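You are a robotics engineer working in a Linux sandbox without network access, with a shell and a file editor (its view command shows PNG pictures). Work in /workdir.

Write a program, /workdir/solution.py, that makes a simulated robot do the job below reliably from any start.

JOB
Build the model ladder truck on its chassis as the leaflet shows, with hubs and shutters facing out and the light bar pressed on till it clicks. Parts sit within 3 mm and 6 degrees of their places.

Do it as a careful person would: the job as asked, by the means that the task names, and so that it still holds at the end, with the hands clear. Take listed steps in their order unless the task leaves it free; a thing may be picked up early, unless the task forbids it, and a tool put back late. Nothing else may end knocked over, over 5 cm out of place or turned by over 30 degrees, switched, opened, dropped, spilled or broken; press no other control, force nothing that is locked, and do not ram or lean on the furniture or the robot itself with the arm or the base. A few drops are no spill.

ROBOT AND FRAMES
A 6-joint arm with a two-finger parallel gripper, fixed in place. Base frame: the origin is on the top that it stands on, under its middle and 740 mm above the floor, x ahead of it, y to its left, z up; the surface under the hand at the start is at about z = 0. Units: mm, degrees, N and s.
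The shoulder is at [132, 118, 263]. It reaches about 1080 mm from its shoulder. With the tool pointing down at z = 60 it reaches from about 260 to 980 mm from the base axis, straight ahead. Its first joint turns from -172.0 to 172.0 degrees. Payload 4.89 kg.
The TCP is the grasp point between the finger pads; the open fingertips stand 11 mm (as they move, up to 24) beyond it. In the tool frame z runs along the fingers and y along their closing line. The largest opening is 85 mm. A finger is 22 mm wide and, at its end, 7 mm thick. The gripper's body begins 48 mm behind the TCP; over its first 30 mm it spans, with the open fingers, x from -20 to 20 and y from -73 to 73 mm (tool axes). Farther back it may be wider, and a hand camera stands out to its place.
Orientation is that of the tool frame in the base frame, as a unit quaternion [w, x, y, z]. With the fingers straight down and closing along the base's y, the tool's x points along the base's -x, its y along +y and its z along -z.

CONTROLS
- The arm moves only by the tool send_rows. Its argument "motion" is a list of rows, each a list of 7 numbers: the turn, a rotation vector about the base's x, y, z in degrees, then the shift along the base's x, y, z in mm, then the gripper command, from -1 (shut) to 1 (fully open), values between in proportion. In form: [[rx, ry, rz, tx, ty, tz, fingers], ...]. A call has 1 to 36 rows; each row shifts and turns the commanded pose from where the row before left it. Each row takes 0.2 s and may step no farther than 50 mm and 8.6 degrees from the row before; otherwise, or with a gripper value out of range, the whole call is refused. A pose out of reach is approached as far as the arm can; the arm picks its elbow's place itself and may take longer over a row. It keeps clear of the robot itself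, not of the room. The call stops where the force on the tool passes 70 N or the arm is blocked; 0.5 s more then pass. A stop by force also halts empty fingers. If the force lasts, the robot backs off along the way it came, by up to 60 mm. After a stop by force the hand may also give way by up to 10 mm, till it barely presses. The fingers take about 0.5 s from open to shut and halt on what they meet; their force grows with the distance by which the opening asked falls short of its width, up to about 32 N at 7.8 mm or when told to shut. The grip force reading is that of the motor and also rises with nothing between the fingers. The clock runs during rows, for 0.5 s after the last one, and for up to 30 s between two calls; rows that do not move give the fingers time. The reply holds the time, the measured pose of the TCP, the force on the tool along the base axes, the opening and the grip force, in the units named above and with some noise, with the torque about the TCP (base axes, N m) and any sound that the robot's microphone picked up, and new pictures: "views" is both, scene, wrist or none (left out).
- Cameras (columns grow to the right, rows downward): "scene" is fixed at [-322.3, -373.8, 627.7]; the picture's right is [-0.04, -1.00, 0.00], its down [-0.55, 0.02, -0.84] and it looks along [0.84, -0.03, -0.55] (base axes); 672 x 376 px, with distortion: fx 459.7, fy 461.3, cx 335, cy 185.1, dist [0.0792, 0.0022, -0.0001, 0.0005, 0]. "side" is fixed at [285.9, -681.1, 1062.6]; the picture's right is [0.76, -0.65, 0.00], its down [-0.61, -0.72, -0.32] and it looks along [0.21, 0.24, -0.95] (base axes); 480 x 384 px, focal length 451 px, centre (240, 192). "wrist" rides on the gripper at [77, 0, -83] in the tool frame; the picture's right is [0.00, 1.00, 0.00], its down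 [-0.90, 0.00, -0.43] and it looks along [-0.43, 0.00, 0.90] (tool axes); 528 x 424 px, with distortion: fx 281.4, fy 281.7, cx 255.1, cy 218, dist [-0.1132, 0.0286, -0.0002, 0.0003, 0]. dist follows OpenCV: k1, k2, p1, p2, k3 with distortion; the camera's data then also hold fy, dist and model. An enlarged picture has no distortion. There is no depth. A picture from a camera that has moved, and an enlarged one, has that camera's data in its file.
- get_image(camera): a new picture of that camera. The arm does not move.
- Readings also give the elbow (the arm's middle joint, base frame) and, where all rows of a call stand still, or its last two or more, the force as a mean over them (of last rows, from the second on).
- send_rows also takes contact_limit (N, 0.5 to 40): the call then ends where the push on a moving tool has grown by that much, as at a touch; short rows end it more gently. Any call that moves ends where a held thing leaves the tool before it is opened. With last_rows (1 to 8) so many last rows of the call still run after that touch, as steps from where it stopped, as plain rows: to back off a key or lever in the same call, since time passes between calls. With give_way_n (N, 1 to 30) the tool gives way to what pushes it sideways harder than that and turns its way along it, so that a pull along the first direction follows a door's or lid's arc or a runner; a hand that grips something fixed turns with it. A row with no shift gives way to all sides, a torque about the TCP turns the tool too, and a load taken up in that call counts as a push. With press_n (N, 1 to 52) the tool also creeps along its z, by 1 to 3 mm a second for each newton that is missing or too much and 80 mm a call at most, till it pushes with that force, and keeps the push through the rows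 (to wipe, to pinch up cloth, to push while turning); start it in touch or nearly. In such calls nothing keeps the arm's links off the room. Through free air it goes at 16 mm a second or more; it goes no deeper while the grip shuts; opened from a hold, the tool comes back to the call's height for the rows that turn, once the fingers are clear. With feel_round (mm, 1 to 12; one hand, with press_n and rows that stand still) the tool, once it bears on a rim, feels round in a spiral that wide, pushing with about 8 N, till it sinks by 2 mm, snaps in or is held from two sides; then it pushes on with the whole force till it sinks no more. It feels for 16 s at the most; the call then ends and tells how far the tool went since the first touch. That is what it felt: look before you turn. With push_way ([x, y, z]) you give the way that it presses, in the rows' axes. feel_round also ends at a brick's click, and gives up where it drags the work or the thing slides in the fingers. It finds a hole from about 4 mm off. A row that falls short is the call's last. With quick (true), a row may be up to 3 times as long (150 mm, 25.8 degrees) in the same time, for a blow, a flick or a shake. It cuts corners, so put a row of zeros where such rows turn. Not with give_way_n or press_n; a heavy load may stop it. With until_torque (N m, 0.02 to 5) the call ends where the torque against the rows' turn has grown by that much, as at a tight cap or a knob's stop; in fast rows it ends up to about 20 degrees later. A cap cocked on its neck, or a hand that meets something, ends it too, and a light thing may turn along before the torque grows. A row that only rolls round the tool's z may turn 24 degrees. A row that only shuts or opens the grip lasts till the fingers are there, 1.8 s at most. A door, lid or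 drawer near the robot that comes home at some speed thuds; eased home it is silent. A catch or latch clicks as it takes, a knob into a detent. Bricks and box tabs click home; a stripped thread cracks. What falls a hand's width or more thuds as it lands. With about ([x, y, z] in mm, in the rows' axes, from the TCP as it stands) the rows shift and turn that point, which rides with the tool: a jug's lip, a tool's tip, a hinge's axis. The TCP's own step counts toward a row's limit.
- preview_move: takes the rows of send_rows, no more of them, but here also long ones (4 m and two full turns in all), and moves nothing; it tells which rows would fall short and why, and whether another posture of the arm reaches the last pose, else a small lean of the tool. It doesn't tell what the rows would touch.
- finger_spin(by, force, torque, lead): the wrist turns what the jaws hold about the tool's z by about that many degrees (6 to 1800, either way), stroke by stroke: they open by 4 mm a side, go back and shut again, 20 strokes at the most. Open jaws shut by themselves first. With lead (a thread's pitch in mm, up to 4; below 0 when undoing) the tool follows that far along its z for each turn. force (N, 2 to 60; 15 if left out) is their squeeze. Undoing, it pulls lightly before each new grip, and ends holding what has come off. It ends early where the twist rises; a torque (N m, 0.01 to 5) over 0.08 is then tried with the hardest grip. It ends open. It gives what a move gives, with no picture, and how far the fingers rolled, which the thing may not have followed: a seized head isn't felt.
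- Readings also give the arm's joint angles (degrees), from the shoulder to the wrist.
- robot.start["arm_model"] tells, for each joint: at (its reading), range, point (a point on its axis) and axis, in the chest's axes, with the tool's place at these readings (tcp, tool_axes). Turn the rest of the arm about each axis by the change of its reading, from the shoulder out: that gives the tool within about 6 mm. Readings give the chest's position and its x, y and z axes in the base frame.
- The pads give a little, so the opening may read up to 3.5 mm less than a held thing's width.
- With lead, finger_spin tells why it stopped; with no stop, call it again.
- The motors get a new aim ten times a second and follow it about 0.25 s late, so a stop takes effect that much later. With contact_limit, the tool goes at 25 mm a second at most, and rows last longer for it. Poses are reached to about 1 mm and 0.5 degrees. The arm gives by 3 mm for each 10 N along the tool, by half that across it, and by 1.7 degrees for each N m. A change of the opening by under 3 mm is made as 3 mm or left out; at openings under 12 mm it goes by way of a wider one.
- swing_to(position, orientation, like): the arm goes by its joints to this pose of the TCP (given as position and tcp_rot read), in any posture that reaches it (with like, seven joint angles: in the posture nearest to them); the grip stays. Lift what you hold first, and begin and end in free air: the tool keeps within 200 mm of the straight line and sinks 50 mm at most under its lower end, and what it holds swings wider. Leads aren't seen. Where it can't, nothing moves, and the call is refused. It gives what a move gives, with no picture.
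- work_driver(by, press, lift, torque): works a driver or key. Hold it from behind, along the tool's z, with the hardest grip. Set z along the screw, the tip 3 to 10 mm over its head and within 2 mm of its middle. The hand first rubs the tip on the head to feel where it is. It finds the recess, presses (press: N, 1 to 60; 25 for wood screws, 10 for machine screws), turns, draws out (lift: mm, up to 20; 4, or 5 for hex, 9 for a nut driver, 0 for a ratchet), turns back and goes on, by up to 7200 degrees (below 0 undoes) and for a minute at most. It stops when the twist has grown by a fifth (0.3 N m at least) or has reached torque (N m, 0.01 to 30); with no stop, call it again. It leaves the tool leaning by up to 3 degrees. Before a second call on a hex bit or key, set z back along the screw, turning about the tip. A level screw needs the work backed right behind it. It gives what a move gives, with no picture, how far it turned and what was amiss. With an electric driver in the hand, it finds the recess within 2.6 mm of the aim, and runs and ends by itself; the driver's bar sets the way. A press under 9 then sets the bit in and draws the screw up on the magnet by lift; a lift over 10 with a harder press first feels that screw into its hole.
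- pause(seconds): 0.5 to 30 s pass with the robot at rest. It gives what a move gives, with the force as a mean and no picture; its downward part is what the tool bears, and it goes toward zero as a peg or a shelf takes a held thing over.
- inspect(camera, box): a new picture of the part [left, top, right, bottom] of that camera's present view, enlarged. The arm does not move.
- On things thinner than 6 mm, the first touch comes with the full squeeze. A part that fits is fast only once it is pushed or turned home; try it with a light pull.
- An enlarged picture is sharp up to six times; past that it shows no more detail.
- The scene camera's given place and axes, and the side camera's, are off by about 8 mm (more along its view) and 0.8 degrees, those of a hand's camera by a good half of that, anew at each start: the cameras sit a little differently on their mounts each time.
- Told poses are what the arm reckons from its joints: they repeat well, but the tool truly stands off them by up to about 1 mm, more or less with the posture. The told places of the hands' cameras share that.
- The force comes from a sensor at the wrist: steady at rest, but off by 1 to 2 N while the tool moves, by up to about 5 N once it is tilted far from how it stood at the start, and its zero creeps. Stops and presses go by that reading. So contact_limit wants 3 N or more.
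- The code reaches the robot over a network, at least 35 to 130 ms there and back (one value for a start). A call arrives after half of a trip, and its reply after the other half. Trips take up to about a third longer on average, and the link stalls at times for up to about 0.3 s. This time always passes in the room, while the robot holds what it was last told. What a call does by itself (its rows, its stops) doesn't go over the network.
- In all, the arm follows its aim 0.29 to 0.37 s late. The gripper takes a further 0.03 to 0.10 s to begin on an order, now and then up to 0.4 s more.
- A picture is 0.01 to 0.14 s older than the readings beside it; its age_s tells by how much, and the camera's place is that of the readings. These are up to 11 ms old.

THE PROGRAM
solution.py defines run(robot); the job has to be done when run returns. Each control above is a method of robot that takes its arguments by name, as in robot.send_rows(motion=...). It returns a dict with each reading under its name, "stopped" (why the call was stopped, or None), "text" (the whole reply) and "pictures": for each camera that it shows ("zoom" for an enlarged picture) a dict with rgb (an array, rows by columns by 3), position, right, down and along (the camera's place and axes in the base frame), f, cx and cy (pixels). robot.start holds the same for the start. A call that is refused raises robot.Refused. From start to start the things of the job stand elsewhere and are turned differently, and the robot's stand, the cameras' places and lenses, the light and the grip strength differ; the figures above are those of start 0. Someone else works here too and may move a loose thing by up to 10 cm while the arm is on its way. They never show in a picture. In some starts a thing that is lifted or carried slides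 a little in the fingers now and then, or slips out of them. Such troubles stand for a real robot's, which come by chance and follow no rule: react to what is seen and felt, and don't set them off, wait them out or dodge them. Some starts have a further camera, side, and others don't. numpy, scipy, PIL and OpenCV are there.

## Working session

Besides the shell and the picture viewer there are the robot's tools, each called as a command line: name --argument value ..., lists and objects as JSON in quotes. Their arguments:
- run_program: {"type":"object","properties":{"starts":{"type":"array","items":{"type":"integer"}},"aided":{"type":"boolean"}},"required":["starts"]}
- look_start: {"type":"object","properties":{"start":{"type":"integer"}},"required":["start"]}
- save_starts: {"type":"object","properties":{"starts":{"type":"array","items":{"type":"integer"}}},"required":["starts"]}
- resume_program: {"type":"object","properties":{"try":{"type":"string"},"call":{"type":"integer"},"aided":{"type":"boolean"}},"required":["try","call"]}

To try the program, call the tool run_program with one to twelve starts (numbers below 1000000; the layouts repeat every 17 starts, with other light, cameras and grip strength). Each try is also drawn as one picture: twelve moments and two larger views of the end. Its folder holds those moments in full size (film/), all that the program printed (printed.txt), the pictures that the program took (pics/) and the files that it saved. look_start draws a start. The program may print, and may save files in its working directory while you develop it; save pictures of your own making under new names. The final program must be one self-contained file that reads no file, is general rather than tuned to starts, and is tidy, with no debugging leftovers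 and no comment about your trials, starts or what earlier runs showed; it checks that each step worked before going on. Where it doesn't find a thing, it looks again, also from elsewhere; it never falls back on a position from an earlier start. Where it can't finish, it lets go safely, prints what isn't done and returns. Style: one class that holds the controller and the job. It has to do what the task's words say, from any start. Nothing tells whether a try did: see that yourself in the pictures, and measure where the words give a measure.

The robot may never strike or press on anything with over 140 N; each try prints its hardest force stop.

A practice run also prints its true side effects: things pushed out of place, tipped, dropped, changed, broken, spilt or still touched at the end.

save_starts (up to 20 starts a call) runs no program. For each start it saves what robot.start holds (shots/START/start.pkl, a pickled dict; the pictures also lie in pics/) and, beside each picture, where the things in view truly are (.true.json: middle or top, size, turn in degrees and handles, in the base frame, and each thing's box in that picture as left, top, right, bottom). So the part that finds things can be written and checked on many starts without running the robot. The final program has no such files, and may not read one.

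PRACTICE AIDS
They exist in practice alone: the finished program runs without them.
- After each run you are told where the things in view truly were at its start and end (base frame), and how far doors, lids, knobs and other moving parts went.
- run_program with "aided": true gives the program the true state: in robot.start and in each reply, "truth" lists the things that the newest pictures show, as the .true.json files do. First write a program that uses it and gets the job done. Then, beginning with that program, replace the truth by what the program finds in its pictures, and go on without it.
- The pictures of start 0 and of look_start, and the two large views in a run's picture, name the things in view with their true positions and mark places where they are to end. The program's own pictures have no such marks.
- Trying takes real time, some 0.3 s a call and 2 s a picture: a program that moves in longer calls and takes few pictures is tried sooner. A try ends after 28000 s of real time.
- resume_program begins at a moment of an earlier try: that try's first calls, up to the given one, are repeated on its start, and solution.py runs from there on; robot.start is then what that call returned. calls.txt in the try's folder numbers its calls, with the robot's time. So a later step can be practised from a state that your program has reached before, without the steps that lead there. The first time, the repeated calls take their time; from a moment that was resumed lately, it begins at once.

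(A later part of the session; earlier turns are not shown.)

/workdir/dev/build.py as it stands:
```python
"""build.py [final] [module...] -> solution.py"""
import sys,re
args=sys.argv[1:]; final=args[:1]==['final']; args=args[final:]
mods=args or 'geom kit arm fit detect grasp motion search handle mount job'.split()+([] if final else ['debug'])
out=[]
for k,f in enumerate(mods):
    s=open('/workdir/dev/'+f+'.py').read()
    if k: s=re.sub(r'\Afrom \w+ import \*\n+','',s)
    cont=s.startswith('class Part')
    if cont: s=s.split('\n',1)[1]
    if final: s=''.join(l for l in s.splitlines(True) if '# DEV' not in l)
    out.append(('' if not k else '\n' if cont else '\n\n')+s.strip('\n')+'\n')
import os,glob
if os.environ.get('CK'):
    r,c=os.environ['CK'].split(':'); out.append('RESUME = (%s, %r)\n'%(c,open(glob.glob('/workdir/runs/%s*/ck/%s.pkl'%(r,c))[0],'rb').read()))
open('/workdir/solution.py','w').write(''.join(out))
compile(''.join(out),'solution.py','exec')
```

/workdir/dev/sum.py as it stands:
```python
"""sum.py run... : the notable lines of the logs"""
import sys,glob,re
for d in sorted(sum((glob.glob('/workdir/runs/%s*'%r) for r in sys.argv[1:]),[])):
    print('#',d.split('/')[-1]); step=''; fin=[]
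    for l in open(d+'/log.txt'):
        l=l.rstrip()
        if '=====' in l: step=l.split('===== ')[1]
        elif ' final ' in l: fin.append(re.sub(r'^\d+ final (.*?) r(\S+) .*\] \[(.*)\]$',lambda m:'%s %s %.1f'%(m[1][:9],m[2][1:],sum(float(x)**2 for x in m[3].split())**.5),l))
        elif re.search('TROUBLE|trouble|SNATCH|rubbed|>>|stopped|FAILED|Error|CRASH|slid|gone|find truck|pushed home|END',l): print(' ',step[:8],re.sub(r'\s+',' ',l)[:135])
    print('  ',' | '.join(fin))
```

```bash
cd /workdir && python dev/build.py && python -c "import ast;ast.parse(open('solution.py').read())" && cat dev/motion.py dev/handle.py dev/mount.py dev/job.py
```

```text
from grasp import *


# ---------------------------------------------------------------- the job

# Sideways offsets (mm) at which a part that does not go on is tried again.
PROBES = [(0, 0), (0, 0), (0.9, 0), (-0.9, 0), (0, 0.9), (0, -0.9), (1.8, 0), (-1.8, 0)]

TROUBLES = (RuntimeError, ValueError)

# No loose part stands taller than this above the mat.
STRAY_HEIGHT = 44.0


def new_piece(name, T=None):
    """One thing of the kit; 'pose' is None while it is not known and 'step' is set once it is on the truck."""
    return Record(name=name, kind=KIT[name], pose=T, step=None, in_hand=None, gripped=None, width=None,
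                  sure=True, fallen=False, clicked=False, last_seen=None, guesses=[])


def middle_of(piece):
    return apply(piece.pose, piece.kind.model.middle)


class TruckBuilder:
    """Drives the arm, keeps track of the parts and builds the truck."""

    def __init__(self, robot):
        self.robot = robot
        self.robot = Spy(robot)  # DEV
        self.note(robot.start)
        self.target = self.tool
        self.grip = float(min(1.0, 2 * self.opening / FULL_OPENING - 1))
        wrist = robot.start["pictures"]["wrist"]
        self.lens = Record(f=wrist["f"], centre=np.array([wrist["cx"], wrist["cy"]]), dist=wrist.get("dist", (0, 0)),
                           size=np.array(wrist["rgb"].shape[1::-1]))
        self.told_mount = inverse(self.tool) @ make_view(wrist).told
        self.mount_error = np.eye(4)
        self.mat = self.held = None
        self.refused, self.shunned, self.heard = [], [], ""
        self.room = np.zeros((0, 5, 3))
        self.chassis = new_piece("chassis")
        self.chassis.step = Record(place=np.eye(4))
        self.pieces = [self.chassis] + [new_piece(step.name) for step in STEPS]

    # ------------------------------------------------------------ moving

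    def note(self, reply):
        w, x, y, z = reply["tcp_rot"]
        self.tool = pose(reply["position"], Rotation.from_quat([x, y, z, w]).as_matrix())
        self.opening, self.force = reply["opening"], np.array(reply["ft_force"], float)
        return reply

    def follow(self, path, **options):
        """Send the tool through the poses; returns why it was stopped, if it was."""
        for first in range(0, len(path), 36):
            leg = [self.target, *path[first:first + 36]]
            try:
                reply = self.note(self.robot.send_rows(motion=[[*s, self.grip] for s in steps_along(leg)], **options))
            except self.robot.Refused as reason:
                raise RuntimeError(f"a move was refused: {reason}") from None
            stopped = reply["stopped"] or ("out of reach" if "out of reach" in reply["text"] else None)
            self.heard += "".join(line for line in reply["text"].splitlines() if line.startswith("heard"))
            self.track(leg, stopped, "contact_limit" in options)
            if self.held and "left the tool" in str(stopped):
                raise RuntimeError(f"the {self.held.name} has slipped out of the fingers")
            if stopped:
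                return stopped
        return None

    def track(self, leg, stopped, feeling):
        """Keep the commanded pose in step with the measured one, which wanders about it by a millimetre."""
        end, way = leg[-1], unit(leg[-1][:3, 3] - leg[0][:3, 3])
        if stopped and feeling:
            end = shifted(end, way * ((self.tool[:3, 3] - end[:3, 3]) @ way))
        afresh = (stopped and not feeling) or exceeds(leg[0], end, 25, 5) or exceeds(self.tool, end, 3, 2)
        self.target = squared(nudged(end, (1.0 if afresh else 0.6) * difference(self.tool, end)))

    def reaches(self, path):
        """Whether the arm can go through the poses without meeting the robot's body or its own limits."""
        path = [self.target, *path[::-1][::-(-len(path) // 36)][::-1]]
        try:
            return "would fall short" not in self.robot.preview_move(motion=[[*s, self.grip] for s in steps_along(path)])
        except self.robot.Refused:
            return False

    def glide(self, goal, step=30.0):
        """Go straight to the goal; it is an error not to get there."""
        self.arrive(self.follow(between(self.target, goal, step, 6.0)[1:]), goal)

    def arrive(self, stopped, goal):
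        distance, angle = apart(self.tool, goal)
        if stopped or distance > 6 or angle > 3:
            raise RuntimeError(f"the arm stopped {distance:.0f} mm short: {stopped or 'out of reach'}")

    def known(self, *leave_out):
        return [p for p in self.pieces if p.pose is not None and not any(p is q for q in (self.held, *leave_out))]

    def bodies(self, *leave_out):
        return [(p.kind.model, p.pose) for p in self.known(*leave_out)]

    def site(self, *leave_out):
        """What the hand has to keep clear of."""
        things = np.concatenate([self.room[2:], *[moved(p.pose, p.kind.bulk) for p in self.known(*leave_out)]])
        return Record(mat=self.mat, ground=self.room[:2], things=things, refused=self.refused, shunned=self.shunned)

    def obstacles(self, height):
        """All known things, and a layer over the table in which a part may lie unknown."""
        return np.concatenate([moved(self.mat, blocks((2000, 2000, (-200, height)))), self.site().things])

    def load(self):
        """The hand and what it holds, in the tool frame."""
        carried = [moved(self.held.in_hand, self.held.kind.bulk)] if self.held else []
        return np.concatenate([hand_bulk(self.opening, self.opening), *carried])

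    def route(self, start, goal, margin=14.0):
        """A path to the goal that rises as far as it must to clear everything."""
        line = between(start, goal, 12.0, 4.0)
        load, obstacles = self.load(), self.obstacles(STRAY_HEIGHT + 4 - margin)
        lift, todo = np.zeros(len(line)), np.arange(len(line))
        while len(todo) and lift.max() < 320:
            todo = todo[clearance(moved(raised(line[todo], lift[todo]), load), obstacles, margin) < margin]
            lift[todo] += 8.0
        index = np.arange(len(line))
        lift = np.max(lift - 8.0 * np.maximum(np.abs(index[:, None] - index) - 1, 0), axis=1)
        line = raised(line, lift)
        fine = [*between(start, line[0], 12.0, 4.0), *line, *between(line[-1], goal, 12.0, 4.0)]
        path, longest = [start], 26.0 if self.held else 40.0
        for here, ahead in zip(fine, fine[1:]):
            if exceeds(path[-1], ahead, longest, 8.2):
                path.append(here)
        return path[1:] + [goal]

    def way_to(self, goal):
        """A path that the arm can follow to the goal, directly or over the middle of the mat, or None."""
        path = self.route(self.target, goal)
        if self.reaches(path):
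            return path
        halfway = pose(self.mat[:3, 3] + [0, 0, 190], turn("z", heading(self.mat[:3, 3])) @ DOWN)
        path = self.route(self.target, halfway) + self.route(halfway, goal)
        return path if self.reaches(path) else None

    def travel(self, goal):
        """Go to the goal over everything in the way."""
        path = self.way_to(goal)
        if path is None:
            self.refused.append(goal)
            raise RuntimeError("the arm cannot get there")
        self.arrive(self.follow(path), goal)

    def set_opening(self, width):
        self.grip = float(np.clip(2 * width / FULL_OPENING - 1, -1, 1))
        self.follow([self.target] * 2)

    # ------------------------------------------------------------ looking

    def sighted(self, point, camera):
        """Pixel and depth of a point in the wrist camera's full picture."""
        q = apply(inverse(camera), point)
        xy = q[:2] / max(q[2], 1.0)
        k1, k2 = self.lens.dist[:2]
        square = min(xy @ xy, 1.5)
        return self.lens.centre + self.lens.f * xy * (1 + k1 * square + k2 * square ** 2), q[2]

    def photograph(self, point, radius):
        """An enlarged wrist picture of the surroundings of a point."""
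        size = self.lens.size
        pixel, depth = self.sighted(point, self.tool @ self.told_mount @ self.mount_error)
        half = size / 2 * np.clip(2 * radius * self.lens.f / max(depth, 50.0) / size[1], 1 / 6, 1)
        middle = np.clip(pixel, half, size - half)
        frame = np.round([*middle - half, *middle + half]).astype(int).tolist()
        view = make_view(self.robot.inspect(camera="wrist", box=frame)["pictures"]["zoom"])
        view.tool = pose(self.tool[:3, 3], view.told[:3, :3] @ self.told_mount[:3, :3].T)
        view.told = view.tool @ self.told_mount
        view.camera = view.told @ self.mount_error
        DEBUG.tools[DEBUG.calls] = view.tool; pickle.dump((DEBUG.tools, self.told_mount, self.mount_error), open("tools.pkl", "wb"))  # DEV
        view.blockers = [(finger_shape(self.opening), view.tool)]
        return view

    def standpoint(self, point, yaw, slant, distance):
        """The tool pose from which the camera sees a point at a slant from the vertical, clear of the fingers."""
        def looking(angle):
            return turn("z", yaw) @ [np.sin(np.radians(angle)), 0, -np.cos(np.radians(angle))]
        along, right = looking(slant + 17), turn("z", yaw)[:, 1]
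        camera = pose(point - distance * looking(slant), np.c_[right, np.cross(along, right), along])
        return camera @ inverse(self.told_mount @ self.mount_error)

    def go_look(self, point, yaw, slant, distance, unlike=(), hiders=()):
        """Take the camera to the free standpoint nearest to the one asked for; returns whether there was one."""
        choices = list(itertools.product(range(-180, 180, 15), (0, 15, 30, 45, -15, -30), (1, 1.25, 1.6, 2.1)))
        choices = [(dy, ds, k) for dy, ds, k in choices if 0 <= slant + ds <= 62]
        poses = np.array([self.standpoint(point, yaw + dy, slant + ds, distance * k) for dy, ds, k in choices])
        eyes = (poses @ self.told_mount)[:, :3, 3]
        cost = np.array([abs(dy) / 40 + abs(ds) / 20 + 3 * (k - 1) for dy, ds, k in choices])
        for view in unlike:
            angle = np.degrees(np.arccos(np.clip(unit(eyes - point) @ unit(view.camera[:3, 3] - point), -1, 1)))
            cost += np.maximum(35 - angle, 0) / 5
        cost += 20 * (cast_all(hiders, point, unit(eyes - point)) < np.inf)
        cost[~reachable(poses, 12.0)] = np.inf
        load, obstacles, refused = self.load(), self.obstacles(STRAY_HEIGHT - 20), []
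        for k in np.argsort(cost + cramped(poses, ()))[:np.isfinite(cost).sum()]:
            if np.isfinite(cramped(poses[k], refused)) and clearance(moved(poses[k], load), obstacles, 25.0) >= 25.0:
                path = self.way_to(poses[k])
                if path is not None:
                    self.arrive(self.follow(path), poses[k])
                    return True
                refused.append(poses[k])
        return False
class Part3:
    # ------------------------------------------------------------ handling

    def feel(self, goal, limit, step=1.0):
        """Go straight to the goal until something pushes back; returns how far short of it the tool stands."""
        way = unit(goal[:3, 3] - self.target[:3, 3])
        self.follow(between(self.target, goal, step, 1.0)[1:], contact_limit=limit)
        return (goal[:3, 3] - self.tool[:3, 3]) @ way

    def push(self, way, distance, limit):
        self.feel(shifted(self.target, way * distance), limit)

    def short_of(self, goal, way):
        return (goal[:3, 3] - self.tool[:3, 3]) @ way

    def approach(self, goal, way):
        """Feel along the way to the goal in stages, each of which corrects what the one before has left."""
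        for left in (6.0, 2.5, 0.0):
            stage = shifted(goal, -left * way)
            if (not left or self.short_of(stage, way) > 1.5) and self.feel(stage, 6.0, 4.0 if left > 3 else 1.5) > 2.2:
                raise RuntimeError(f"the hand met something {self.short_of(goal, way):.0f} mm before its goal")

    def rise(self, height):
        """Lift the hand, gently at first."""
        path = [raised(self.target, h) for h in [2, 5, 9, *np.arange(15, height, 14), height]]
        self.arrive(self.follow(path), path[-1])

    def pinch(self):
        """By how much the fingers are kept from the opening asked for."""
        return self.opening - (self.grip + 1) * FULL_OPENING / 2

    def squeeze(self, piece):
        """Shut the fingers in small steps until they press firmly; their full force would break a thin part."""
        while self.opening > piece.width - 4.5 and self.pinch() < piece.kind.squeeze - 1.2:
            self.set_opening(self.opening - piece.kind.squeeze)

    def holds(self, piece):
        return self.pinch() > 1.2 and self.opening > piece.width - 4.5

    def pick(self, piece, move):
        """Take a measured piece, after a last look that it still lies there."""
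        model, others = piece.kind.model, self.bodies(piece)
        tips = move.tool[2, 3] + move.tool[2, 2] * tip_reach(move.width) - PAD_WIDTH / 2 * abs(move.tool[2, 0])
        height = max(apply(piece.pose, model.corners)[:, 2].max() + 12, self.mat[2, 3] + STRAY_HEIGHT + 5) - tips
        way = unit(np.cross(np.cross(move.tool[:3, 1], DOWNWARD), move.tool[:3, 1]))
        back = way * (height + move.opening / 2 * abs(move.tool[2, 1])) / way[2]
        self.grip = 2 * move.opening / FULL_OPENING - 1
        self.travel(shifted(move.tool, back))
        view = self.photograph(middle_of(piece), model.radius + 15)
        seen = appraise([view], model, piece.pose, spread(0.2, 1, 1, 0.25), (1.2, 0.8, 0.5, 0.35), others)
        log("pick", piece.name, rated(seen), off(seen.pose, piece.pose))  # DEV
        snap("pick " + piece.name, [view], model, seen.pose, others)  # DEV
        if seen.count > 25 and seen.rating < 0.35:
            raise RuntimeError(f"the {piece.name} is not where it was")
        goal = seen.pose @ inverse(piece.pose) @ move.tool
        piece.pose = seen.pose
        self.glide(shifted(goal, back))
        self.shunned.append(goal)
        self.approach(goal, way)
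        piece.width = move.width
        self.set_opening(move.span + 0.3)
        self.squeeze(piece)
        log("  shut", self.opening, self.pinch(), "of", move.width, "at", off(self.tool, goal), self.force)  # DEV
        if not self.holds(piece) or (move.square and self.opening > move.width + 2):
            self.set_opening(move.opening)
            raise RuntimeError(f"the fingers did not get the {piece.name}")
        self.shunned.pop()
        missed = difference(inverse(self.tool) @ goal, np.eye(4)) * [0, 1, 0, 1, 0, 1]
        self.held = piece
        piece.gripped = piece.in_hand = nudged(np.eye(4), missed) @ inverse(move.grip)
        piece.fallen = piece.fallen or not move.square

    def sight_hold(self, radius=0.0):
        """Measure how the held piece sits between the fingers, where it may have slid; returns the view."""
        piece = self.held
        model = piece.kind.model
        self.squeeze(piece)
        view = self.photograph(apply(self.tool @ piece.in_hand, model.middle), max(radius, model.radius + 15))
< truncated lines 287-399 >
...fset = apply(self.tool @ self.held.in_hand, part.model.middle) - apply(self.seat_of(step), part.model.middle)
        if np.linalg.norm(offset) < part.entry + 5:
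            self.glide(shifted(self.target, -way * (part.entry + 6 + offset @ way)), 2.0)

    def clicked(self):
        return "snap" in self.heard or "click" in self.heard

    def press(self, way, goal):
        """Press ever harder along the way until there is a click, then ease off."""
        for force in (12, 20, 28, 36, 44, 52):
            if not self.clicked() and self.short_of(goal, way) > -2.5:
                self.follow([self.target] * 6, press_n=force, push_way=way.tolist())
                log("  press", force, self.short_of(goal, way), self.force, self.opening, self.heard)  # DEV
        for _ in range(6):
            if -self.force @ way > 3:
                self.follow(between(self.target, shifted(self.target, 0.27 * (self.force @ way) * way), 2.0, 1.0)[1:])

    def centre(self, step):
        """Shift the seated piece within its play towards its place on the chassis, so that offsets do not add up."""
        offset = (self.chassis.pose @ step.place @ inverse(self.held.in_hand) - self.tool)[:2, 3]
        log("  centre", offset)  # DEV
        self.follow([shifted(self.target, [*np.clip(offset, -1.3, 1.3), 0])] * 2)

    def lower_on(self, step, views):
        """Lower the held piece on to its pegs, rubbing it in if it catches; returns whether it went on."""
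        piece, way = self.held, self.way_of(step)
        part, seated = piece.kind, max(2.0, piece.kind.let_go + 0.6)
        for probe in PROBES:
            goal = shifted(self.aim(step, views), self.seat_of(step)[:3, :2] @ probe)
            gate = shifted(goal, -way * (part.entry + 1.5))
            self.approach(gate, way)
            self.heard = ""
            self.feel(shifted(goal, 3 * way), 4.0)
            log("  touch, short", self.short_of(goal, way), self.force, off(self.tool, goal))  # DEV
            if self.short_of(goal, way) > seated + 0.5:
                twist = min(2.0, np.degrees(1.3 / part.model.radius))
                self.follow(helix(self.target, way, 1.8, 1.3, 0.3, twist), contact_limit=7.0)
                log("  rubbed, short", self.short_of(goal, way), self.force, off(self.tool, goal))  # DEV
            self.push(way, max(self.short_of(goal, way), 0) + 6, 8.0)
            if part.snaps and self.short_of(goal, way) < 4:
                self.press(way, goal)
                piece.clicked = self.clicked()
            log("  pushed, short", self.short_of(goal, way), self.force, off(self.tool, goal))  # DEV
            if piece.clicked or self.short_of(goal, way) < seated + part.snaps:
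                self.centre(step)
                return True
            self.draw_off(step)
            views = []
        return False

    def slide_on(self, step, views):
        """Work the held wheel on to its axle, going by pictures, as the truck slides away under a slight push."""
        part, way = self.held.kind, self.way_of(step)
        across = np.cross(way, DOWNWARD)
        for aside, up in PROBES:
            goal = shifted(self.aim(step, views), aside * across)
            self.push(DOWNWARD, self.short_of(goal, DOWNWARD) + 5, 3.0)
            log("  base at", self.short_of(goal, DOWNWARD), self.force)  # DEV
            goal = raised(goal, np.clip(self.short_of(goal, DOWNWARD) + 0.6, -2, 2) + 0.5 * up)
            self.glide(shifted(goal, -way * (part.entry + 6)), 2.0)
            gate = shifted(goal, -way * (part.entry + 1.2))
            self.approach(gate, way)
            log("  at gate", off(self.tool, gate), self.force)  # DEV
            self.follow(helix(gate, way, 6.0, 0.7), contact_limit=7.0)
            for _ in range(3):
                short = self.short_of(self.aim(step, []), way)
                log("  short", short, self.force, off(self.tool, goal))  # DEV
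                if short < 0.8:
                    return True
                if short > part.entry - 1.8:
                    break
                self.follow(helix(self.target, way, short + 0.5, 0.4), contact_limit=7.0)
            self.draw_off(step)
            self.glide(raised(self.target, 3.0))
            views = []
        return False

    def insert(self, step):
        """Carry the held piece to its seat, put it on and let go."""
        piece, views, way = self.held, [], self.way_of(step)
        sideways = way @ DOWNWARD < 0.5
        back = -way * (piece.kind.entry + 6) - DOWNWARD * 3 * sideways
        seated = self.tool_for(step)
        self.travel(raised(shifted(seated, back), 40.0))
        goal = shifted(self.aim(step, views), back)
        goal = shifted(goal, self.stand_off(goal))
        self.glide(raised(goal, 40.0))
        self.shunned.append(seated)
        self.approach(goal, DOWNWARD)
        if not (self.slide_on if sideways else self.lower_on)(step, views):
            raise RuntimeError(f"the {piece.name} does not go on")
        self.let_go(piece.width + 7)

    def push_home(self, piece, step):
        """Push down with the fingertips on a piece that stands proud of its seat."""
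        part, way = piece.kind, self.way_of(step)
        opening = 0.0 if part.snaps else max(0.0, np.ptp(part.holds[0].patch[1]) - 9)
        tip = pose((0, 0, part.model.high[2] + tip_reach(opening)))
        tools = np.array([self.seat_of(step) @ tip @ pose(rotation=turn("z", yaw) @ turn("y", lean) @ DOWN)
                          for yaw in (0, 180) for lean in (0, 10, -10)])
        cost, _ = hand_costs(raised(tools, 2.0), np.full(len(tools), opening), self.site(piece), [0.0], -2.0)
        goal = tools[cost.argmin()]
        self.set_opening(opening)
        self.travel(raised(goal, 25.0))
        self.approach(raised(goal, 14.0), way)
        self.heard = ""
        self.push(way, 38.0, 12.0)
        if part.snaps:
            self.press(way, goal)
            piece.clicked = piece.clicked or self.clicked() or self.short_of(goal, way) < 0.8
        log("  pushed home", self.short_of(goal, way), self.force)  # DEV
        self.rise(40.0)

    def misfit(self, piece, step):
        """How far (mm, degrees) a piece is from its seat, in the nearest of its alike turns."""
        middle = pose(piece.kind.model.middle)
        return min((apart(piece.pose @ T @ middle, self.seat_of(step) @ middle) for T in piece.kind.alike), key=sum)

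    def check(self, piece, step):
        """Measure a piece that has been put on; returns whether it sits in its place, the right way round."""
        part, seat = piece.kind, self.seat_of(step)
        point, radius = apply(seat, part.model.middle), max(60.0, part.model.radius + 15)
        inward = heading(self.chassis.pose[:3, 1] * (1 if step.place[1, 3] <= 0 else -1))
        views = [self.photograph(point, radius)] if apart(self.tool, seat)[0] < 120 else []
        for yaw in (0, 45, -45):
            if self.go_look(point, inward + yaw, 50, max(185.0, 2.6 * part.model.radius), views, self.bodies(piece)):
                views.append(self.photograph(point, radius))
            if len(views) > 1:
                break
        self.sight_truck(views, [(part.model, seat)])
        seat, others = self.seat_of(step), self.bodies(piece)
        doubt, tolerances = spread(2, 2, 2, 2), (2.5, 1.5, 0.8, 0.5, 0.3)
        placed_right = appraise(views, part.model, seat, doubt, tolerances, others)
        seen = best_variant(views, part, part.mistakes, placed_right, doubt, tolerances, others)
        seen = seen if seen.evidence > placed_right.evidence + 12 else placed_right
        log("check", piece.name, rated(seen), off(seen.pose, seat))  # DEV
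        snap("check " + piece.name, views, part.model, seen.pose, others)  # DEV
        piece.pose = seen.pose
        distance, angle = self.misfit(piece, step)
        if seen.rating < 0.32 or distance > 2.2 or angle > 4.0:
            return False
        piece.pose = fit(views, part.model, seen.pose, spread(0.03, 1, 0.5, 0.1), (0.5, 0.3), others, seat).pose
        return piece.clicked or not part.snaps
class Part5:
    # ------------------------------------------------------------ the steps

    def plan(self, piece, step):
        """A way to take the piece that the arm can really follow: squarely if it can be, else roughly."""
        for _ in range(12):
            site = self.site(piece)
            move = step and plan_move(piece.kind, piece.pose, self.seat_of(step), site)
            move = move or plan_snatch(piece.kind, piece.pose, site)
            if move is None:
                break
            log("plan w%.0f+%.0f" % (move.width, move.opening - move.width), "tip", move.grip[:3, 3] + move.grip[:3, 2] * tip_reach(move.width), "dir", move.grip[:3, 2], "lean %.0f" % np.degrees(np.arccos(-move.tool[2, 2].clip(-1, 1))), "cost", move.cost, "" if move.spare is None else move.spare[2, :4], "" if move.square else "SNATCH")  # DEV
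            if self.way_to(move.tool) is not None:
                return move
            self.refused.append(move.tool)
        raise RuntimeError(f"there is no way to take the {piece.name}")

    def recover(self, step):
        """After a mishap, get the hand free and empty."""
        for _ in range(4):
            try:
                if self.held and not self.holds(self.held):
                    self.lose(self.held)
                if self.held:
                    self.draw_off(step)
                self.rise(50.0)
                if not self.chassis.sure:
                    self.find_truck()
                if self.held:
                    self.put_down()
                return
            except TROUBLES as trouble:
                log("  more trouble", trouble)  # DEV
                print(f"While recovering: {trouble}.")
        raise RuntimeError("the hand could not be freed")

    def next_piece(self, step):
        """The loose piece to use for a step: one that has gone astray, else the nearest to the seat."""
        seat = self.seat_of(step)
        return min((p for p in self.loose() if p.name == step.name),
                   key=lambda p: -1.0 if p.pose is None else apart(p.pose, seat)[0])

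    def advance(self, piece, step, may_push):
        """Bring a piece one stage nearer to its seat; returns whether it should now be in it."""
        self.locate(piece)
        distance, angle = self.misfit(piece, step)
        if may_push and piece.kind.way[2] and distance < piece.kind.entry + 1 and angle < 8:
            self.push_home(piece, step)
            return True
        move = self.plan(piece, step)
        self.pick(piece, move)
        self.draw_off(step)
        self.rise(35.0)
        self.sight_hold()
        if move.spare is not None or not move.square:
            self.put_down(move.spare)
            return False
        self.insert(step)
        return True

    def mount(self, step):
        """Do one step of the leaflet, trying again after mishaps."""
        self.shunned, troubles = [], 0
        for attempt in range(14):
            piece = self.next_piece(step)
            try:
                if troubles > 1 and piece.pose is not None:
                    self.search_near(middle_of(piece))
                if self.advance(piece, step, attempt % 3 < 2) and self.check(piece, step):
                    piece.step = step
                    return
                troubles = 0
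            except TROUBLES as trouble:
                log("TROUBLE", trouble, *([] if isinstance(trouble, RuntimeError) else [traceback.format_exc()[-700:]]))  # DEV
                print(f"At the {step.name}: {trouble}.")
                troubles += 1
                self.recover(step)
        raise RuntimeError(f"the {step.name} could not be mounted")

    def inspect_truck(self):
        """Look the truck over from both sides; returns the pieces that are not in their places."""
        views, T = [], self.chassis.pose
        for side, x in [(1, -75), (1, 55), (-1, 55), (-1, -75)]:
            point = apply(T, (x, 0, 60))
            if self.go_look(point, heading(side * T[:3, 1]), 48, 240.0):
                views.append(self.photograph(point, 85.0))
        self.sight_truck(views)
        doubtful, hosts = [], [step.host for step in STEPS]
        for piece in (p for p in self.mounted()[1:] if p.name not in hosts):
            seat = self.seat_of(piece.step)
            seen = appraise(views, piece.kind.model, seat, spread(1, 1, 1.5, 1), (2, 1.2, 0.6, 0.4), self.bodies(piece))
            log("final", piece.name, rated(seen), off(seen.pose, seat), off(seen.pose, self.chassis.pose @ piece.step.place)[:3])  # DEV
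            if seen.count > 60 and (seen.rating < 0.32 or exceeds(seen.pose, seat, 2.4, 4.5)):
                doubtful.append(piece)
        snap("final", views, KIT["bell"].model, np.eye(4))  # DEV
        amiss = []
        for piece in doubtful:
            step, piece.step = piece.step, None
            if self.check(piece, step):
                piece.step = step
            else:
                amiss.append((piece, step))
        return amiss

    def is_free(self, piece, step):
        """Whether a piece can be taken off its seat without lifting others."""
        others = np.concatenate([moved(p.pose, p.kind.bulk) for p in self.mounted()[1:]])
        return clearance(moved(shifted(self.seat_of(step), -8 * self.way_of(step)), piece.kind.bulk), others) > -1.5

    def undone(self):
        return [step for step in STEPS if not any(p.step is step for p in self.pieces)]

    def build(self):
        if self.mat is None:  # DEV
            self.get_bearings()
        for _ in range(3):
            for step in self.undone():
                checkpoint(self, step)  # DEV
                self.mount(step)
            checkpoint(self, Record(name="end"))  # DEV
            for piece, step in self.inspect_truck():
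                if not self.is_free(piece, step):
                    raise RuntimeError(f"the {piece.name} is out of place under other parts")
            if not self.undone():
                return

    def stand_clear(self):
        """End with the hand empty and well above the work."""
        if self.held and self.holds(self.held):
            self.release()
        self.held = None
        self.set_opening(max(self.opening, 30.0))
        self.follow(between(self.target, raised(self.target, max(10.0, 260 - self.tool[2, 3])), 20.0, 6.0)[1:])

    def work(self):
        for action in (self.build, self.stand_clear):
            try:
                action()
            except (*TROUBLES, LookupError) as trouble:
                log("FAILED", traceback.format_exc()[-500:])  # DEV
                print(f"Stopped: {trouble}.")
        missing = ", ".join(step.name for step in self.undone())
        print(f"Not mounted: {missing}." if missing else "The truck is built.")


def run(robot):
    return dev_run(robot)  # DEV
    TruckBuilder(robot).work()
```

run_program --starts '[12,6]' --aided true

```text
start 12: the program ran to its end; ended at 1424 s after 1004 calls; force stops 0; side effects: none; picture: runs/025_start12/film.png
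truly, at the start (base frame, mm): model truck chassis middle [625.0, -393.0, 34.0], turned -45.0 degrees; model wheel middle [486.0, -399.0, 23.0], turned -45.0 degrees; model wheel middle [530.0, -443.0, 23.0], turned -45.0 degrees; model wheel middle [573.0, -487.0, 23.0], turned -45.0 degrees; model wheel middle [617.0, -531.0, 23.0], turned -45.0 degrees; silver bumper middle [462.0, -191.0, 18.0], turned 18.0 degrees; cab floor middle [344.0, -247.0, 24.0], turned -87.0 degrees; red cab shell middle [216.0, -305.0, 28.0], turned 25.0 degrees; white cab roof middle [383.0, -123.0, 18.0], turned -29.0 degrees; silver pump house middle [415.0, -323.0, 30.0], turned -105.0 degrees; blue water tank middle [818.0, -532.0, 26.0], turned -54.0 degrees; red side locker middle [786.0, -579.0, 23.0], turned -45.0 degrees; red side locker middle [877.0, -626.0, 23.0], turned 51.0 degrees; silver top deck middle [697.0, -693.0, 17.0], turned -87.0 degrees; yellow ladder pivot middle [561.0, -658.0, 24.0], turned 109.0 degrees; black ladder rest middle [523.0, -139.0, 7.0], turned 167.0 degrees
truly, at the end (base frame, mm): model truck chassis middle [625.0, -393.0, 34.0], turned -45.0 degrees; model wheel middle [558.0, -359.0, 37.0], turned -45.0 degrees; model wheel middle [591.0, -325.0, 37.0], turned 135.0 degrees; model wheel middle [645.0, -447.0, 37.0], turned 135.0 degrees; model wheel middle [679.0, -413.0, 37.0], turned -45.0 degrees; silver bumper middle [546.0, -314.0, 48.0], turned -44.0 degrees; cab floor middle [575.0, -342.0, 68.0], turned -45.0 degrees; red cab shell middle [575.0, -342.0, 75.0], turned -45.0 degrees; white cab roof middle [575.0, -342.0, 99.0], turned -45.0 degrees; silver pump house middle [609.0, -376.0, 74.0], turned 135.0 degrees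; blue water tank middle [662.0, -430.0, 70.0], turned -45.0 degrees; red side locker middle [678.0, -414.0, 67.0], turned 135.0 degrees; red side locker middle [646.0, -446.0, 67.0], turned -45.0 degrees; silver top deck middle [662.0, -430.0, 89.0], turned -45.0 degrees; yellow ladder pivot middle [685.0, -453.0, 105.0], turned -45.0 degrees; black ladder rest middle [609.0, -376.0, 102.0], turned 135.0 degrees
The truck is built.

start 6: the program ran to its end; ended at 1661 s after 1291 calls; force stops 0; side effects: none; picture: runs/025_start6/film.png
truly, at the start (base frame, mm): model truck chassis middle [770.0, 114.0, 34.0], turned 0.0 degrees; model wheel middle [676.0, 11.0, 23.0], turned 0.0 degrees; model wheel middle [738.0, 11.0, 23.0], turned 0.0 degrees; model wheel middle [800.0, 11.0, 23.0], turned 0.0 degrees; model wheel middle [862.0, 11.0, 23.0], turned 0.0 degrees; silver bumper middle [502.0, 207.0, 16.0], turned 34.0 degrees; cab floor middle [420.0, -54.0, 24.0], turned -180.0 degrees; red cab shell middle [526.0, 28.0, 28.0], turned -64.0 degrees; white cab roof middle [379.0, 112.0, 16.0], turned 75.0 degrees; silver pump house middle [463.0, 122.0, 30.0], turned 118.0 degrees; blue water tank middle [1080.0, 196.0, 26.0], turned 119.0 degrees; red side locker middle [944.0, 114.0, 23.0], turned -89.0 degrees; red side locker middle [1101.0, 42.0, 23.0], turned -3.0 degrees; silver top deck middle [1015.0, -22.0, 17.0], turned 0.0 degrees; yellow ladder pivot middle [993.0, -118.0, 24.0], turned -135.0 degrees; black ladder rest middle [564.0, -129.0, 22.0], turned -126.0 degrees
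truly, at the end (base frame, mm): model truck chassis middle [770.0, 114.0, 34.0], turned 0.0 degrees; model wheel middle [698.0, 90.0, 37.0], turned 0.0 degrees; model wheel middle [698.0, 137.0, 37.0], turned -180.0 degrees; model wheel middle [822.0, 90.0, 37.0], turned 180.0 degrees; model wheel middle [822.0, 138.0, 37.0], turned 0.0 degrees; silver bumper middle [658.0, 114.0, 48.0], turned 0.0 degrees; cab floor middle [698.0, 114.0, 68.0], turned 0.0 degrees; red cab shell middle [698.0, 114.0, 75.0], turned 0.0 degrees; white cab roof middle [698.0, 114.0, 99.0], turned 0.0 degrees; silver pump house middle [746.0, 114.0, 74.0], turned 180.0 degrees; blue water tank middle [822.0, 114.0, 70.0], turned 180.0 degrees; red side locker middle [822.0, 136.0, 67.0], turned 180.0 degrees; red side locker middle [822.0, 91.0, 67.0], turned 0.0 degrees; silver top deck middle [822.0, 114.0, 89.0], turned 0.0 degrees; yellow ladder pivot middle [853.0, 115.0, 105.0], turned 0.0 degrees; black ladder rest middle [747.0, 115.0, 102.0], turned 179.0 degrees
At the tank: the tank has slipped out of the fingers.
The truck is built.
```

```bash
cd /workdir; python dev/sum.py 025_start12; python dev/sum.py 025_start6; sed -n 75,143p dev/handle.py
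```

```text
# 025_start12
  cab floo 318 rubbed, short 3.04 [-1.3 2.9 0.1] [-0.5 0.23 -3.05 -0.07 0.3 -0.05]
  locker 588 plan w13+23 tip [-0.05 -0.13 13.2 ] dir [-0.01 0. -1. ] lean 30 cost 9.1 SNATCH
  locker 598 stopped: stopped in row 2: the held thing left the tool; the commanded pose is now the measured one
  locker 599 stopped: stopped in row 2: the held thing left the tool; the commanded pose is now the measured one
  ladder r 812 slid 10.0 from s0.65 n101 to r0.76 s0.77 c1.00 n101 [ 2.38 -0.06 0. ] [-0.08 4.36 0.07]
  ladder r 817 slid 10.0 from s0.75 n78 to r0.77 s0.78 c0.99 n97 [-0.38 0.03 0.46] [-0. -0.05 -0. ]
  light ba 942 >> heard: snap
  end 1004 END real 1698 s
   wheel .43 0.4 | wheel .54 0.5 | wheel .57 0.4 | wheel .44 0.4 | bell .68 0.6 | locker .54 0.9 | locker .58 2.1 | ladder st 0.9 | pivot .76 0.5 | light bar .74 0.6 | upper lad .68 0.2
# 025_start6
  cab floo 445 rubbed, short 3.08 [-0.4 -0.6 -0.5] [-0.78 0.15 -3.08 -0.06 0.09 0.02]
  tank 612 plan w30+26 tip [ 0.5 0. 16.66] dir [ 0.44 0. -0.9 ] lean 36 cost 10.6 SNATCH
  tank 624 stopped: stopped in row 6: the held thing left the tool; the commanded pose is now the measured one
  tank 624 TROUBLE the tank has slipped out of the fingers
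  tank 664 plan w30+24 tip [-16.01 -0. 20.38] dir [ 0.39 -0. -0.92] lean 31 cost 10.18 SNATCH
  tank 683 slid 1.2 from s0.15 n139 to r0.17 s0.19 c0.87 n147 [-0.17 0.38 3.59] [ 0.38 -0.2 0.2 ]
  deck 933 slid 1.2 from s0.54 n154 to r0.73 s0.77 c0.94 n149 [ 0.76 -0.13 4.73] [0.22 2.82 0.02]
  lower la 1181 slid 1.2 from s0.50 n464 to r0.58 s0.62 c0.94 n473 [ 0.08 -0.31 4.97] [-0.07 -0.68 0.05]
  light ba 1230 >> heard: snap
  end 1291 END real 2061 s
   wheel .41 0.4 | wheel .40 0.5 | wheel .36 0.3 | wheel .41 0.2 | bell .61 0.8 | locker .54 1.0 | locker .49 1.9 | ladder st 1.0 | pivot .69 1.3 | light bar .72 0.8 | upper lad .65 1.2
        piece = self.held
        model = piece.kind.model
        self.squeeze(piece)
        view = self.photograph(apply(self.tool @ piece.in_hand, model.middle), max(radius, model.radius + 15))
        if not self.holds(piece):
            raise RuntimeError(f"the {piece.name} has left the fingers")
        frame = inverse(view.tool)
        own = Record(**{**vars(view), "camera": frame @ view.camera})
        own.blockers = [(fingers, np.eye(4)) for fingers, _ in view.blockers]
        others = [(body, frame @ T) for body, T in self.bodies()]
        firm = np.r_[np.radians([0.4, 0.7, 0.4]), 0.4, 0.4, 0.3]
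        seen = appraise([own], model, piece.in_hand, firm, (0.8, 0.5, 0.3, 0.25), others, piece.gripped)
        d = difference(seen.pose, piece.in_hand)  # DEV
        log("  hold", rated(seen), d[3:], np.degrees(d[:3]), self.opening)  # DEV
        tips, gain = np.array([0, 0, tip_reach(piece.width) - 4]), 0.9 if exceeds(seen.pose, piece.gripped, 1.2, 1.8) else 1.12
        for angles, slack in (((0,), 1.2), ((-12, 0, 12), 10.0)):
            loose = np.r_[np.radians([0.8, slack, 0.8]), 4, 0.5, 4]
            starts = [shifted(T, (x, 0, z)) @ piece.in_hand for T in about("y", *angles, point=tips)
                      for x, z in [(0, 0), (0, 4), (4, 0), (-4, 0)]]
            slid = max((appraise([own], model, T, loose, (2.5, 1.5, 0.8, 0.5, 0.3, 0.25), others) for T in starts),
                       key=lambda r: r.evidence)
            if slid.support * slid.count > gain * seen.support * seen.count + 4 and slid.support > seen.support - 0.03:
                d = difference(slid.pose, piece.in_hand)  # DEV
                log("  slid", slack, "from s%.2f n%d to" % (seen.support, seen.count), rated(slid), d[3:], np.degrees(d[:3]))  # DEV
                seen, piece.gripped = slid, slid.pose
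            gain = 1.12
        snap("hold " + piece.name, [own], model, seen.pose, others)  # DEV
        piece.sure = seen.count < 25 or seen.support > 0.35
        if piece.sure:
            piece.in_hand = seen.pose
        view.blockers.append((model, view.tool @ piece.in_hand))
        return view

    def let_go(self, opening):
        piece = self.held
        piece.pose, self.held = self.tool @ piece.in_hand, None
        self.set_opening(opening)
        self.rise(50.0)

    def release(self):
        """Set down what is held wherever the hand is."""
        self.push(DOWNWARD, self.tool[2, 3] - self.mat[2, 3], 3.5)
        piece = self.held
        self.let_go(self.opening + 10)
        piece.fallen = True

    def put_down(self, wish=None):
        """Lay the held piece on the mat: as wished or, failing that, at another free place."""
        piece, site = self.held, self.site()
        options = [] if wish is None else [(wish, -30.0)]
        for face in piece.kind.faces:
            for place in spare_places(piece.kind, face, site, self.tool[:3, 3]):
                options += [(T, cost + 8 * (1 - face[2, 2])) for T, cost in releases(piece.kind, place)]
        places, price = (np.array(column) for column in zip(*options or [(np.eye(4), np.inf)]))
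        tools = places @ inverse(piece.in_hand)
        cost, opening = hand_costs(raised(tools, 1.5), np.full(len(tools), piece.width), site, FINGER_PLAY, 1.2)
        usable = np.argsort(cost + price)[:min(20, np.isfinite(cost + price).sum())]
        k = next((k for k in usable if self.way_to(tools[k]) is not None), None)
        if k is None:
            raise RuntimeError(f"there is no place to lay the {piece.name} down")
        self.travel(raised(tools[k], STRAY_HEIGHT + 6))
        self.sight_hold()
        goal = places[k] @ inverse(piece.in_hand)
        self.glide(raised(goal, STRAY_HEIGHT + 6))
        self.approach(raised(goal, 10.0), DOWNWARD)
        self.push(DOWNWARD, 24.0, 3.5)
        log("put down", piece.name, k, self.short_of(goal, DOWNWARD), self.force)  # DEV
        self.let_go(max(opening[k], self.opening + 5))
        piece.pose = settled(piece.kind, piece.pose, self.mat[2, 3])
```

View /workdir/runs/025_start12/film.png

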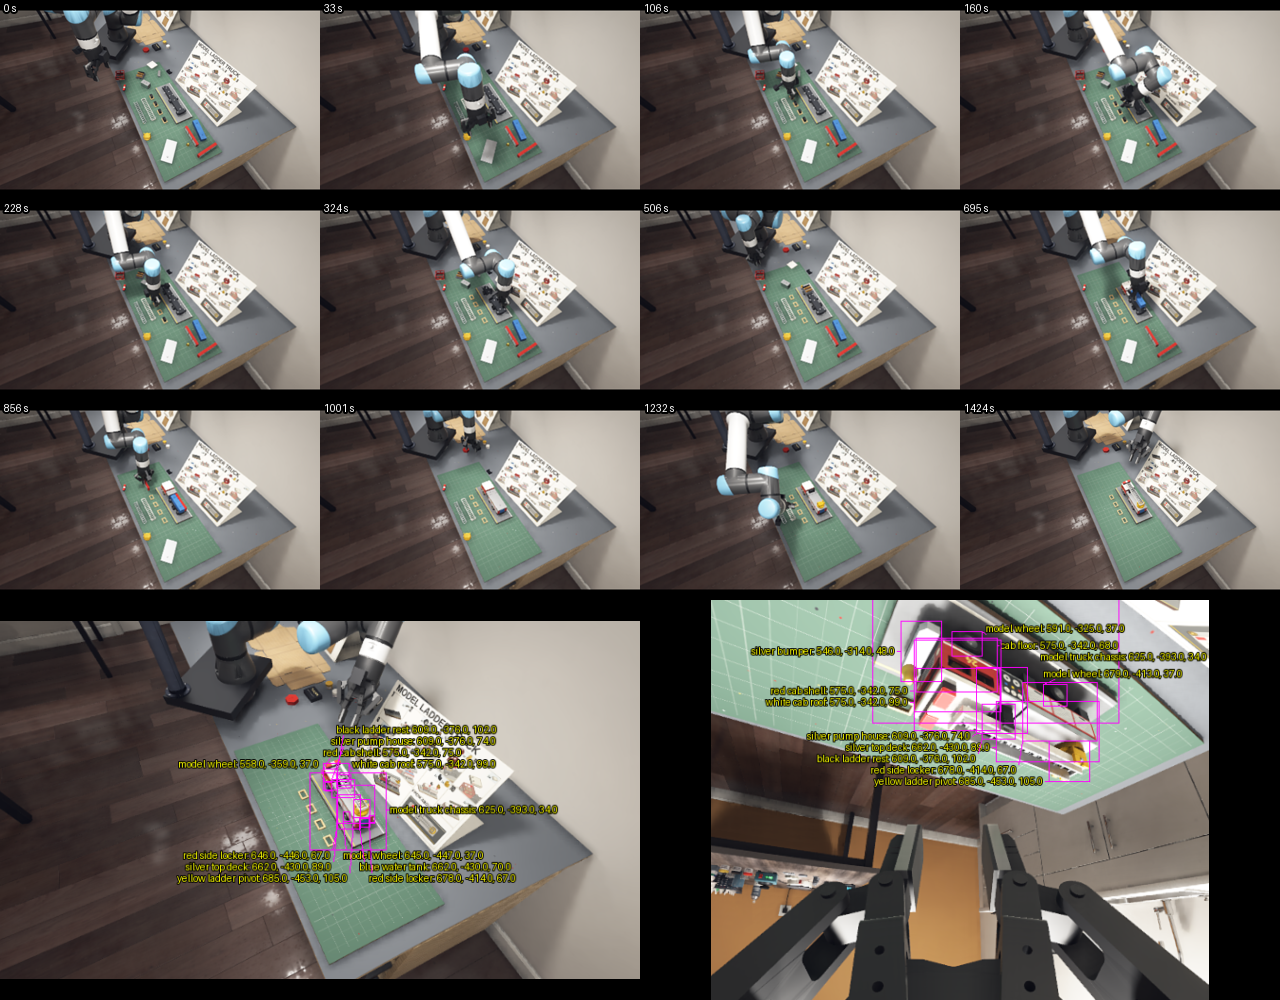

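```bash
cd /workdir && grep -n -A22 "588" runs/025_start12/log.txt | cut -c1-190 | head -40; sed -n 596,602p runs/025_start12/calls.txt | cut -c1-200
```

```text
214:588 examine locker r0.82 s0.82 c0.99 n354 lead 632 [-0.11 -0.14  0.18  0.19  0.12 -0.1 ]
215:588 plan w13+23 tip [-0.05 -0.13 13.2 ] dir [-0.01  0.   -1.  ] lean 30 cost 9.1  SNATCH
216-592 pick locker r0.82 s0.83 c0.99 n188 [ 0.04  0.27  0.02 -0.    0.03 -0.03]
217-598    stopped: stopped in row 2: the held thing left the tool; the commanded pose is now the measured one
218-599    stopped: stopped in row 2: the held thing left the tool; the commanded pose is now the measured one
219-600   shut 13.2 5.3 of 13.4 at [ 0.49  0.13  0.39 -0.34  0.31  0.17] [-0.3  1.1 -0.4]
220-602   hold r0.75 s0.75 c1.00 n60 [ 0.    0.12 -0.02] [0.06 0.2  0.06] 13.2
221-606   hold r0.74 s0.79 c0.94 n59 [ 0.02  0.01 -0.  ] [ 0.02 -0.17  0.04] 13.2
222-611 put down locker 0 -1.05 [ 1.4 -0.1  0.3]
223-622 examine locker r0.73 s0.79 c0.93 n773 lead 41 [-0.04  0.15 -0.11  0.42 -0.1   0.04]
224-622 plan w13+14 tip [-0.   0.  24.5] dir [ 0.  0. -1.] lean 0 cost 4.44  
225-626 pick locker r0.80 s0.81 c0.99 n124 [ 0.19  0.06  0.06 -0.   -0.01 -0.1 ]
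226-632   shut 13.2 5.3 of 13.4 at [-0.04 -0.13  0.11  0.14  0.27  0.21] [1.1 0.5 0.2]
227-634   hold r0.76 s0.77 c0.99 n75 [ 0.14  0.07 -0.  ] [ 0.02 -0.08  0.15] 13.2
228-637   hold r0.78 s0.79 c0.99 n74 [ 0.06 -0.08 -0.02] [-0.06  0.05 -0.11] 13.2
229-637   truck s0.81 n451 [ 0.14  0.07 -0.42 -0.    0.03 -0.05]
230-642   hold r0.77 s0.79 c0.98 n69 [-0.07  0.    0.03] [ 0.   -0.15 -0.03] 13.2
231-642   truck s0.79 n828 [-0.39 -0.03 -0.11 -0.01  0.01  0.03]
232-645   touch, short 4.34 [ 0.8 -0.3  0.7] [ 0.49  0.47 -4.34  0.03 -0.28  0.01]
233-646   pushed, short 4.34 [0.8 0.1 0.8] [ 0.42  0.4  -4.34  0.03 -0.28  0.01]
234-646   centre [-0.01 -0.56]
235-653   truck s0.76 n1798 [ 0.32  0.03  0.31 -0.05 -0.04 -0.03]
236-653 check locker r0.66 s0.76 c0.87 n560 lead 234 [-0.41  0.26 -0.04  1.07  0.08 -0.05]
237-653 ===== deck
596 836.7 s send_rows
597 838.0 s send_rows
598 839.6 s send_rows
599 841.2 s send_rows
600 842.5 s send_rows
601 844.4 s send_rows
602 844.5 s inspect
```

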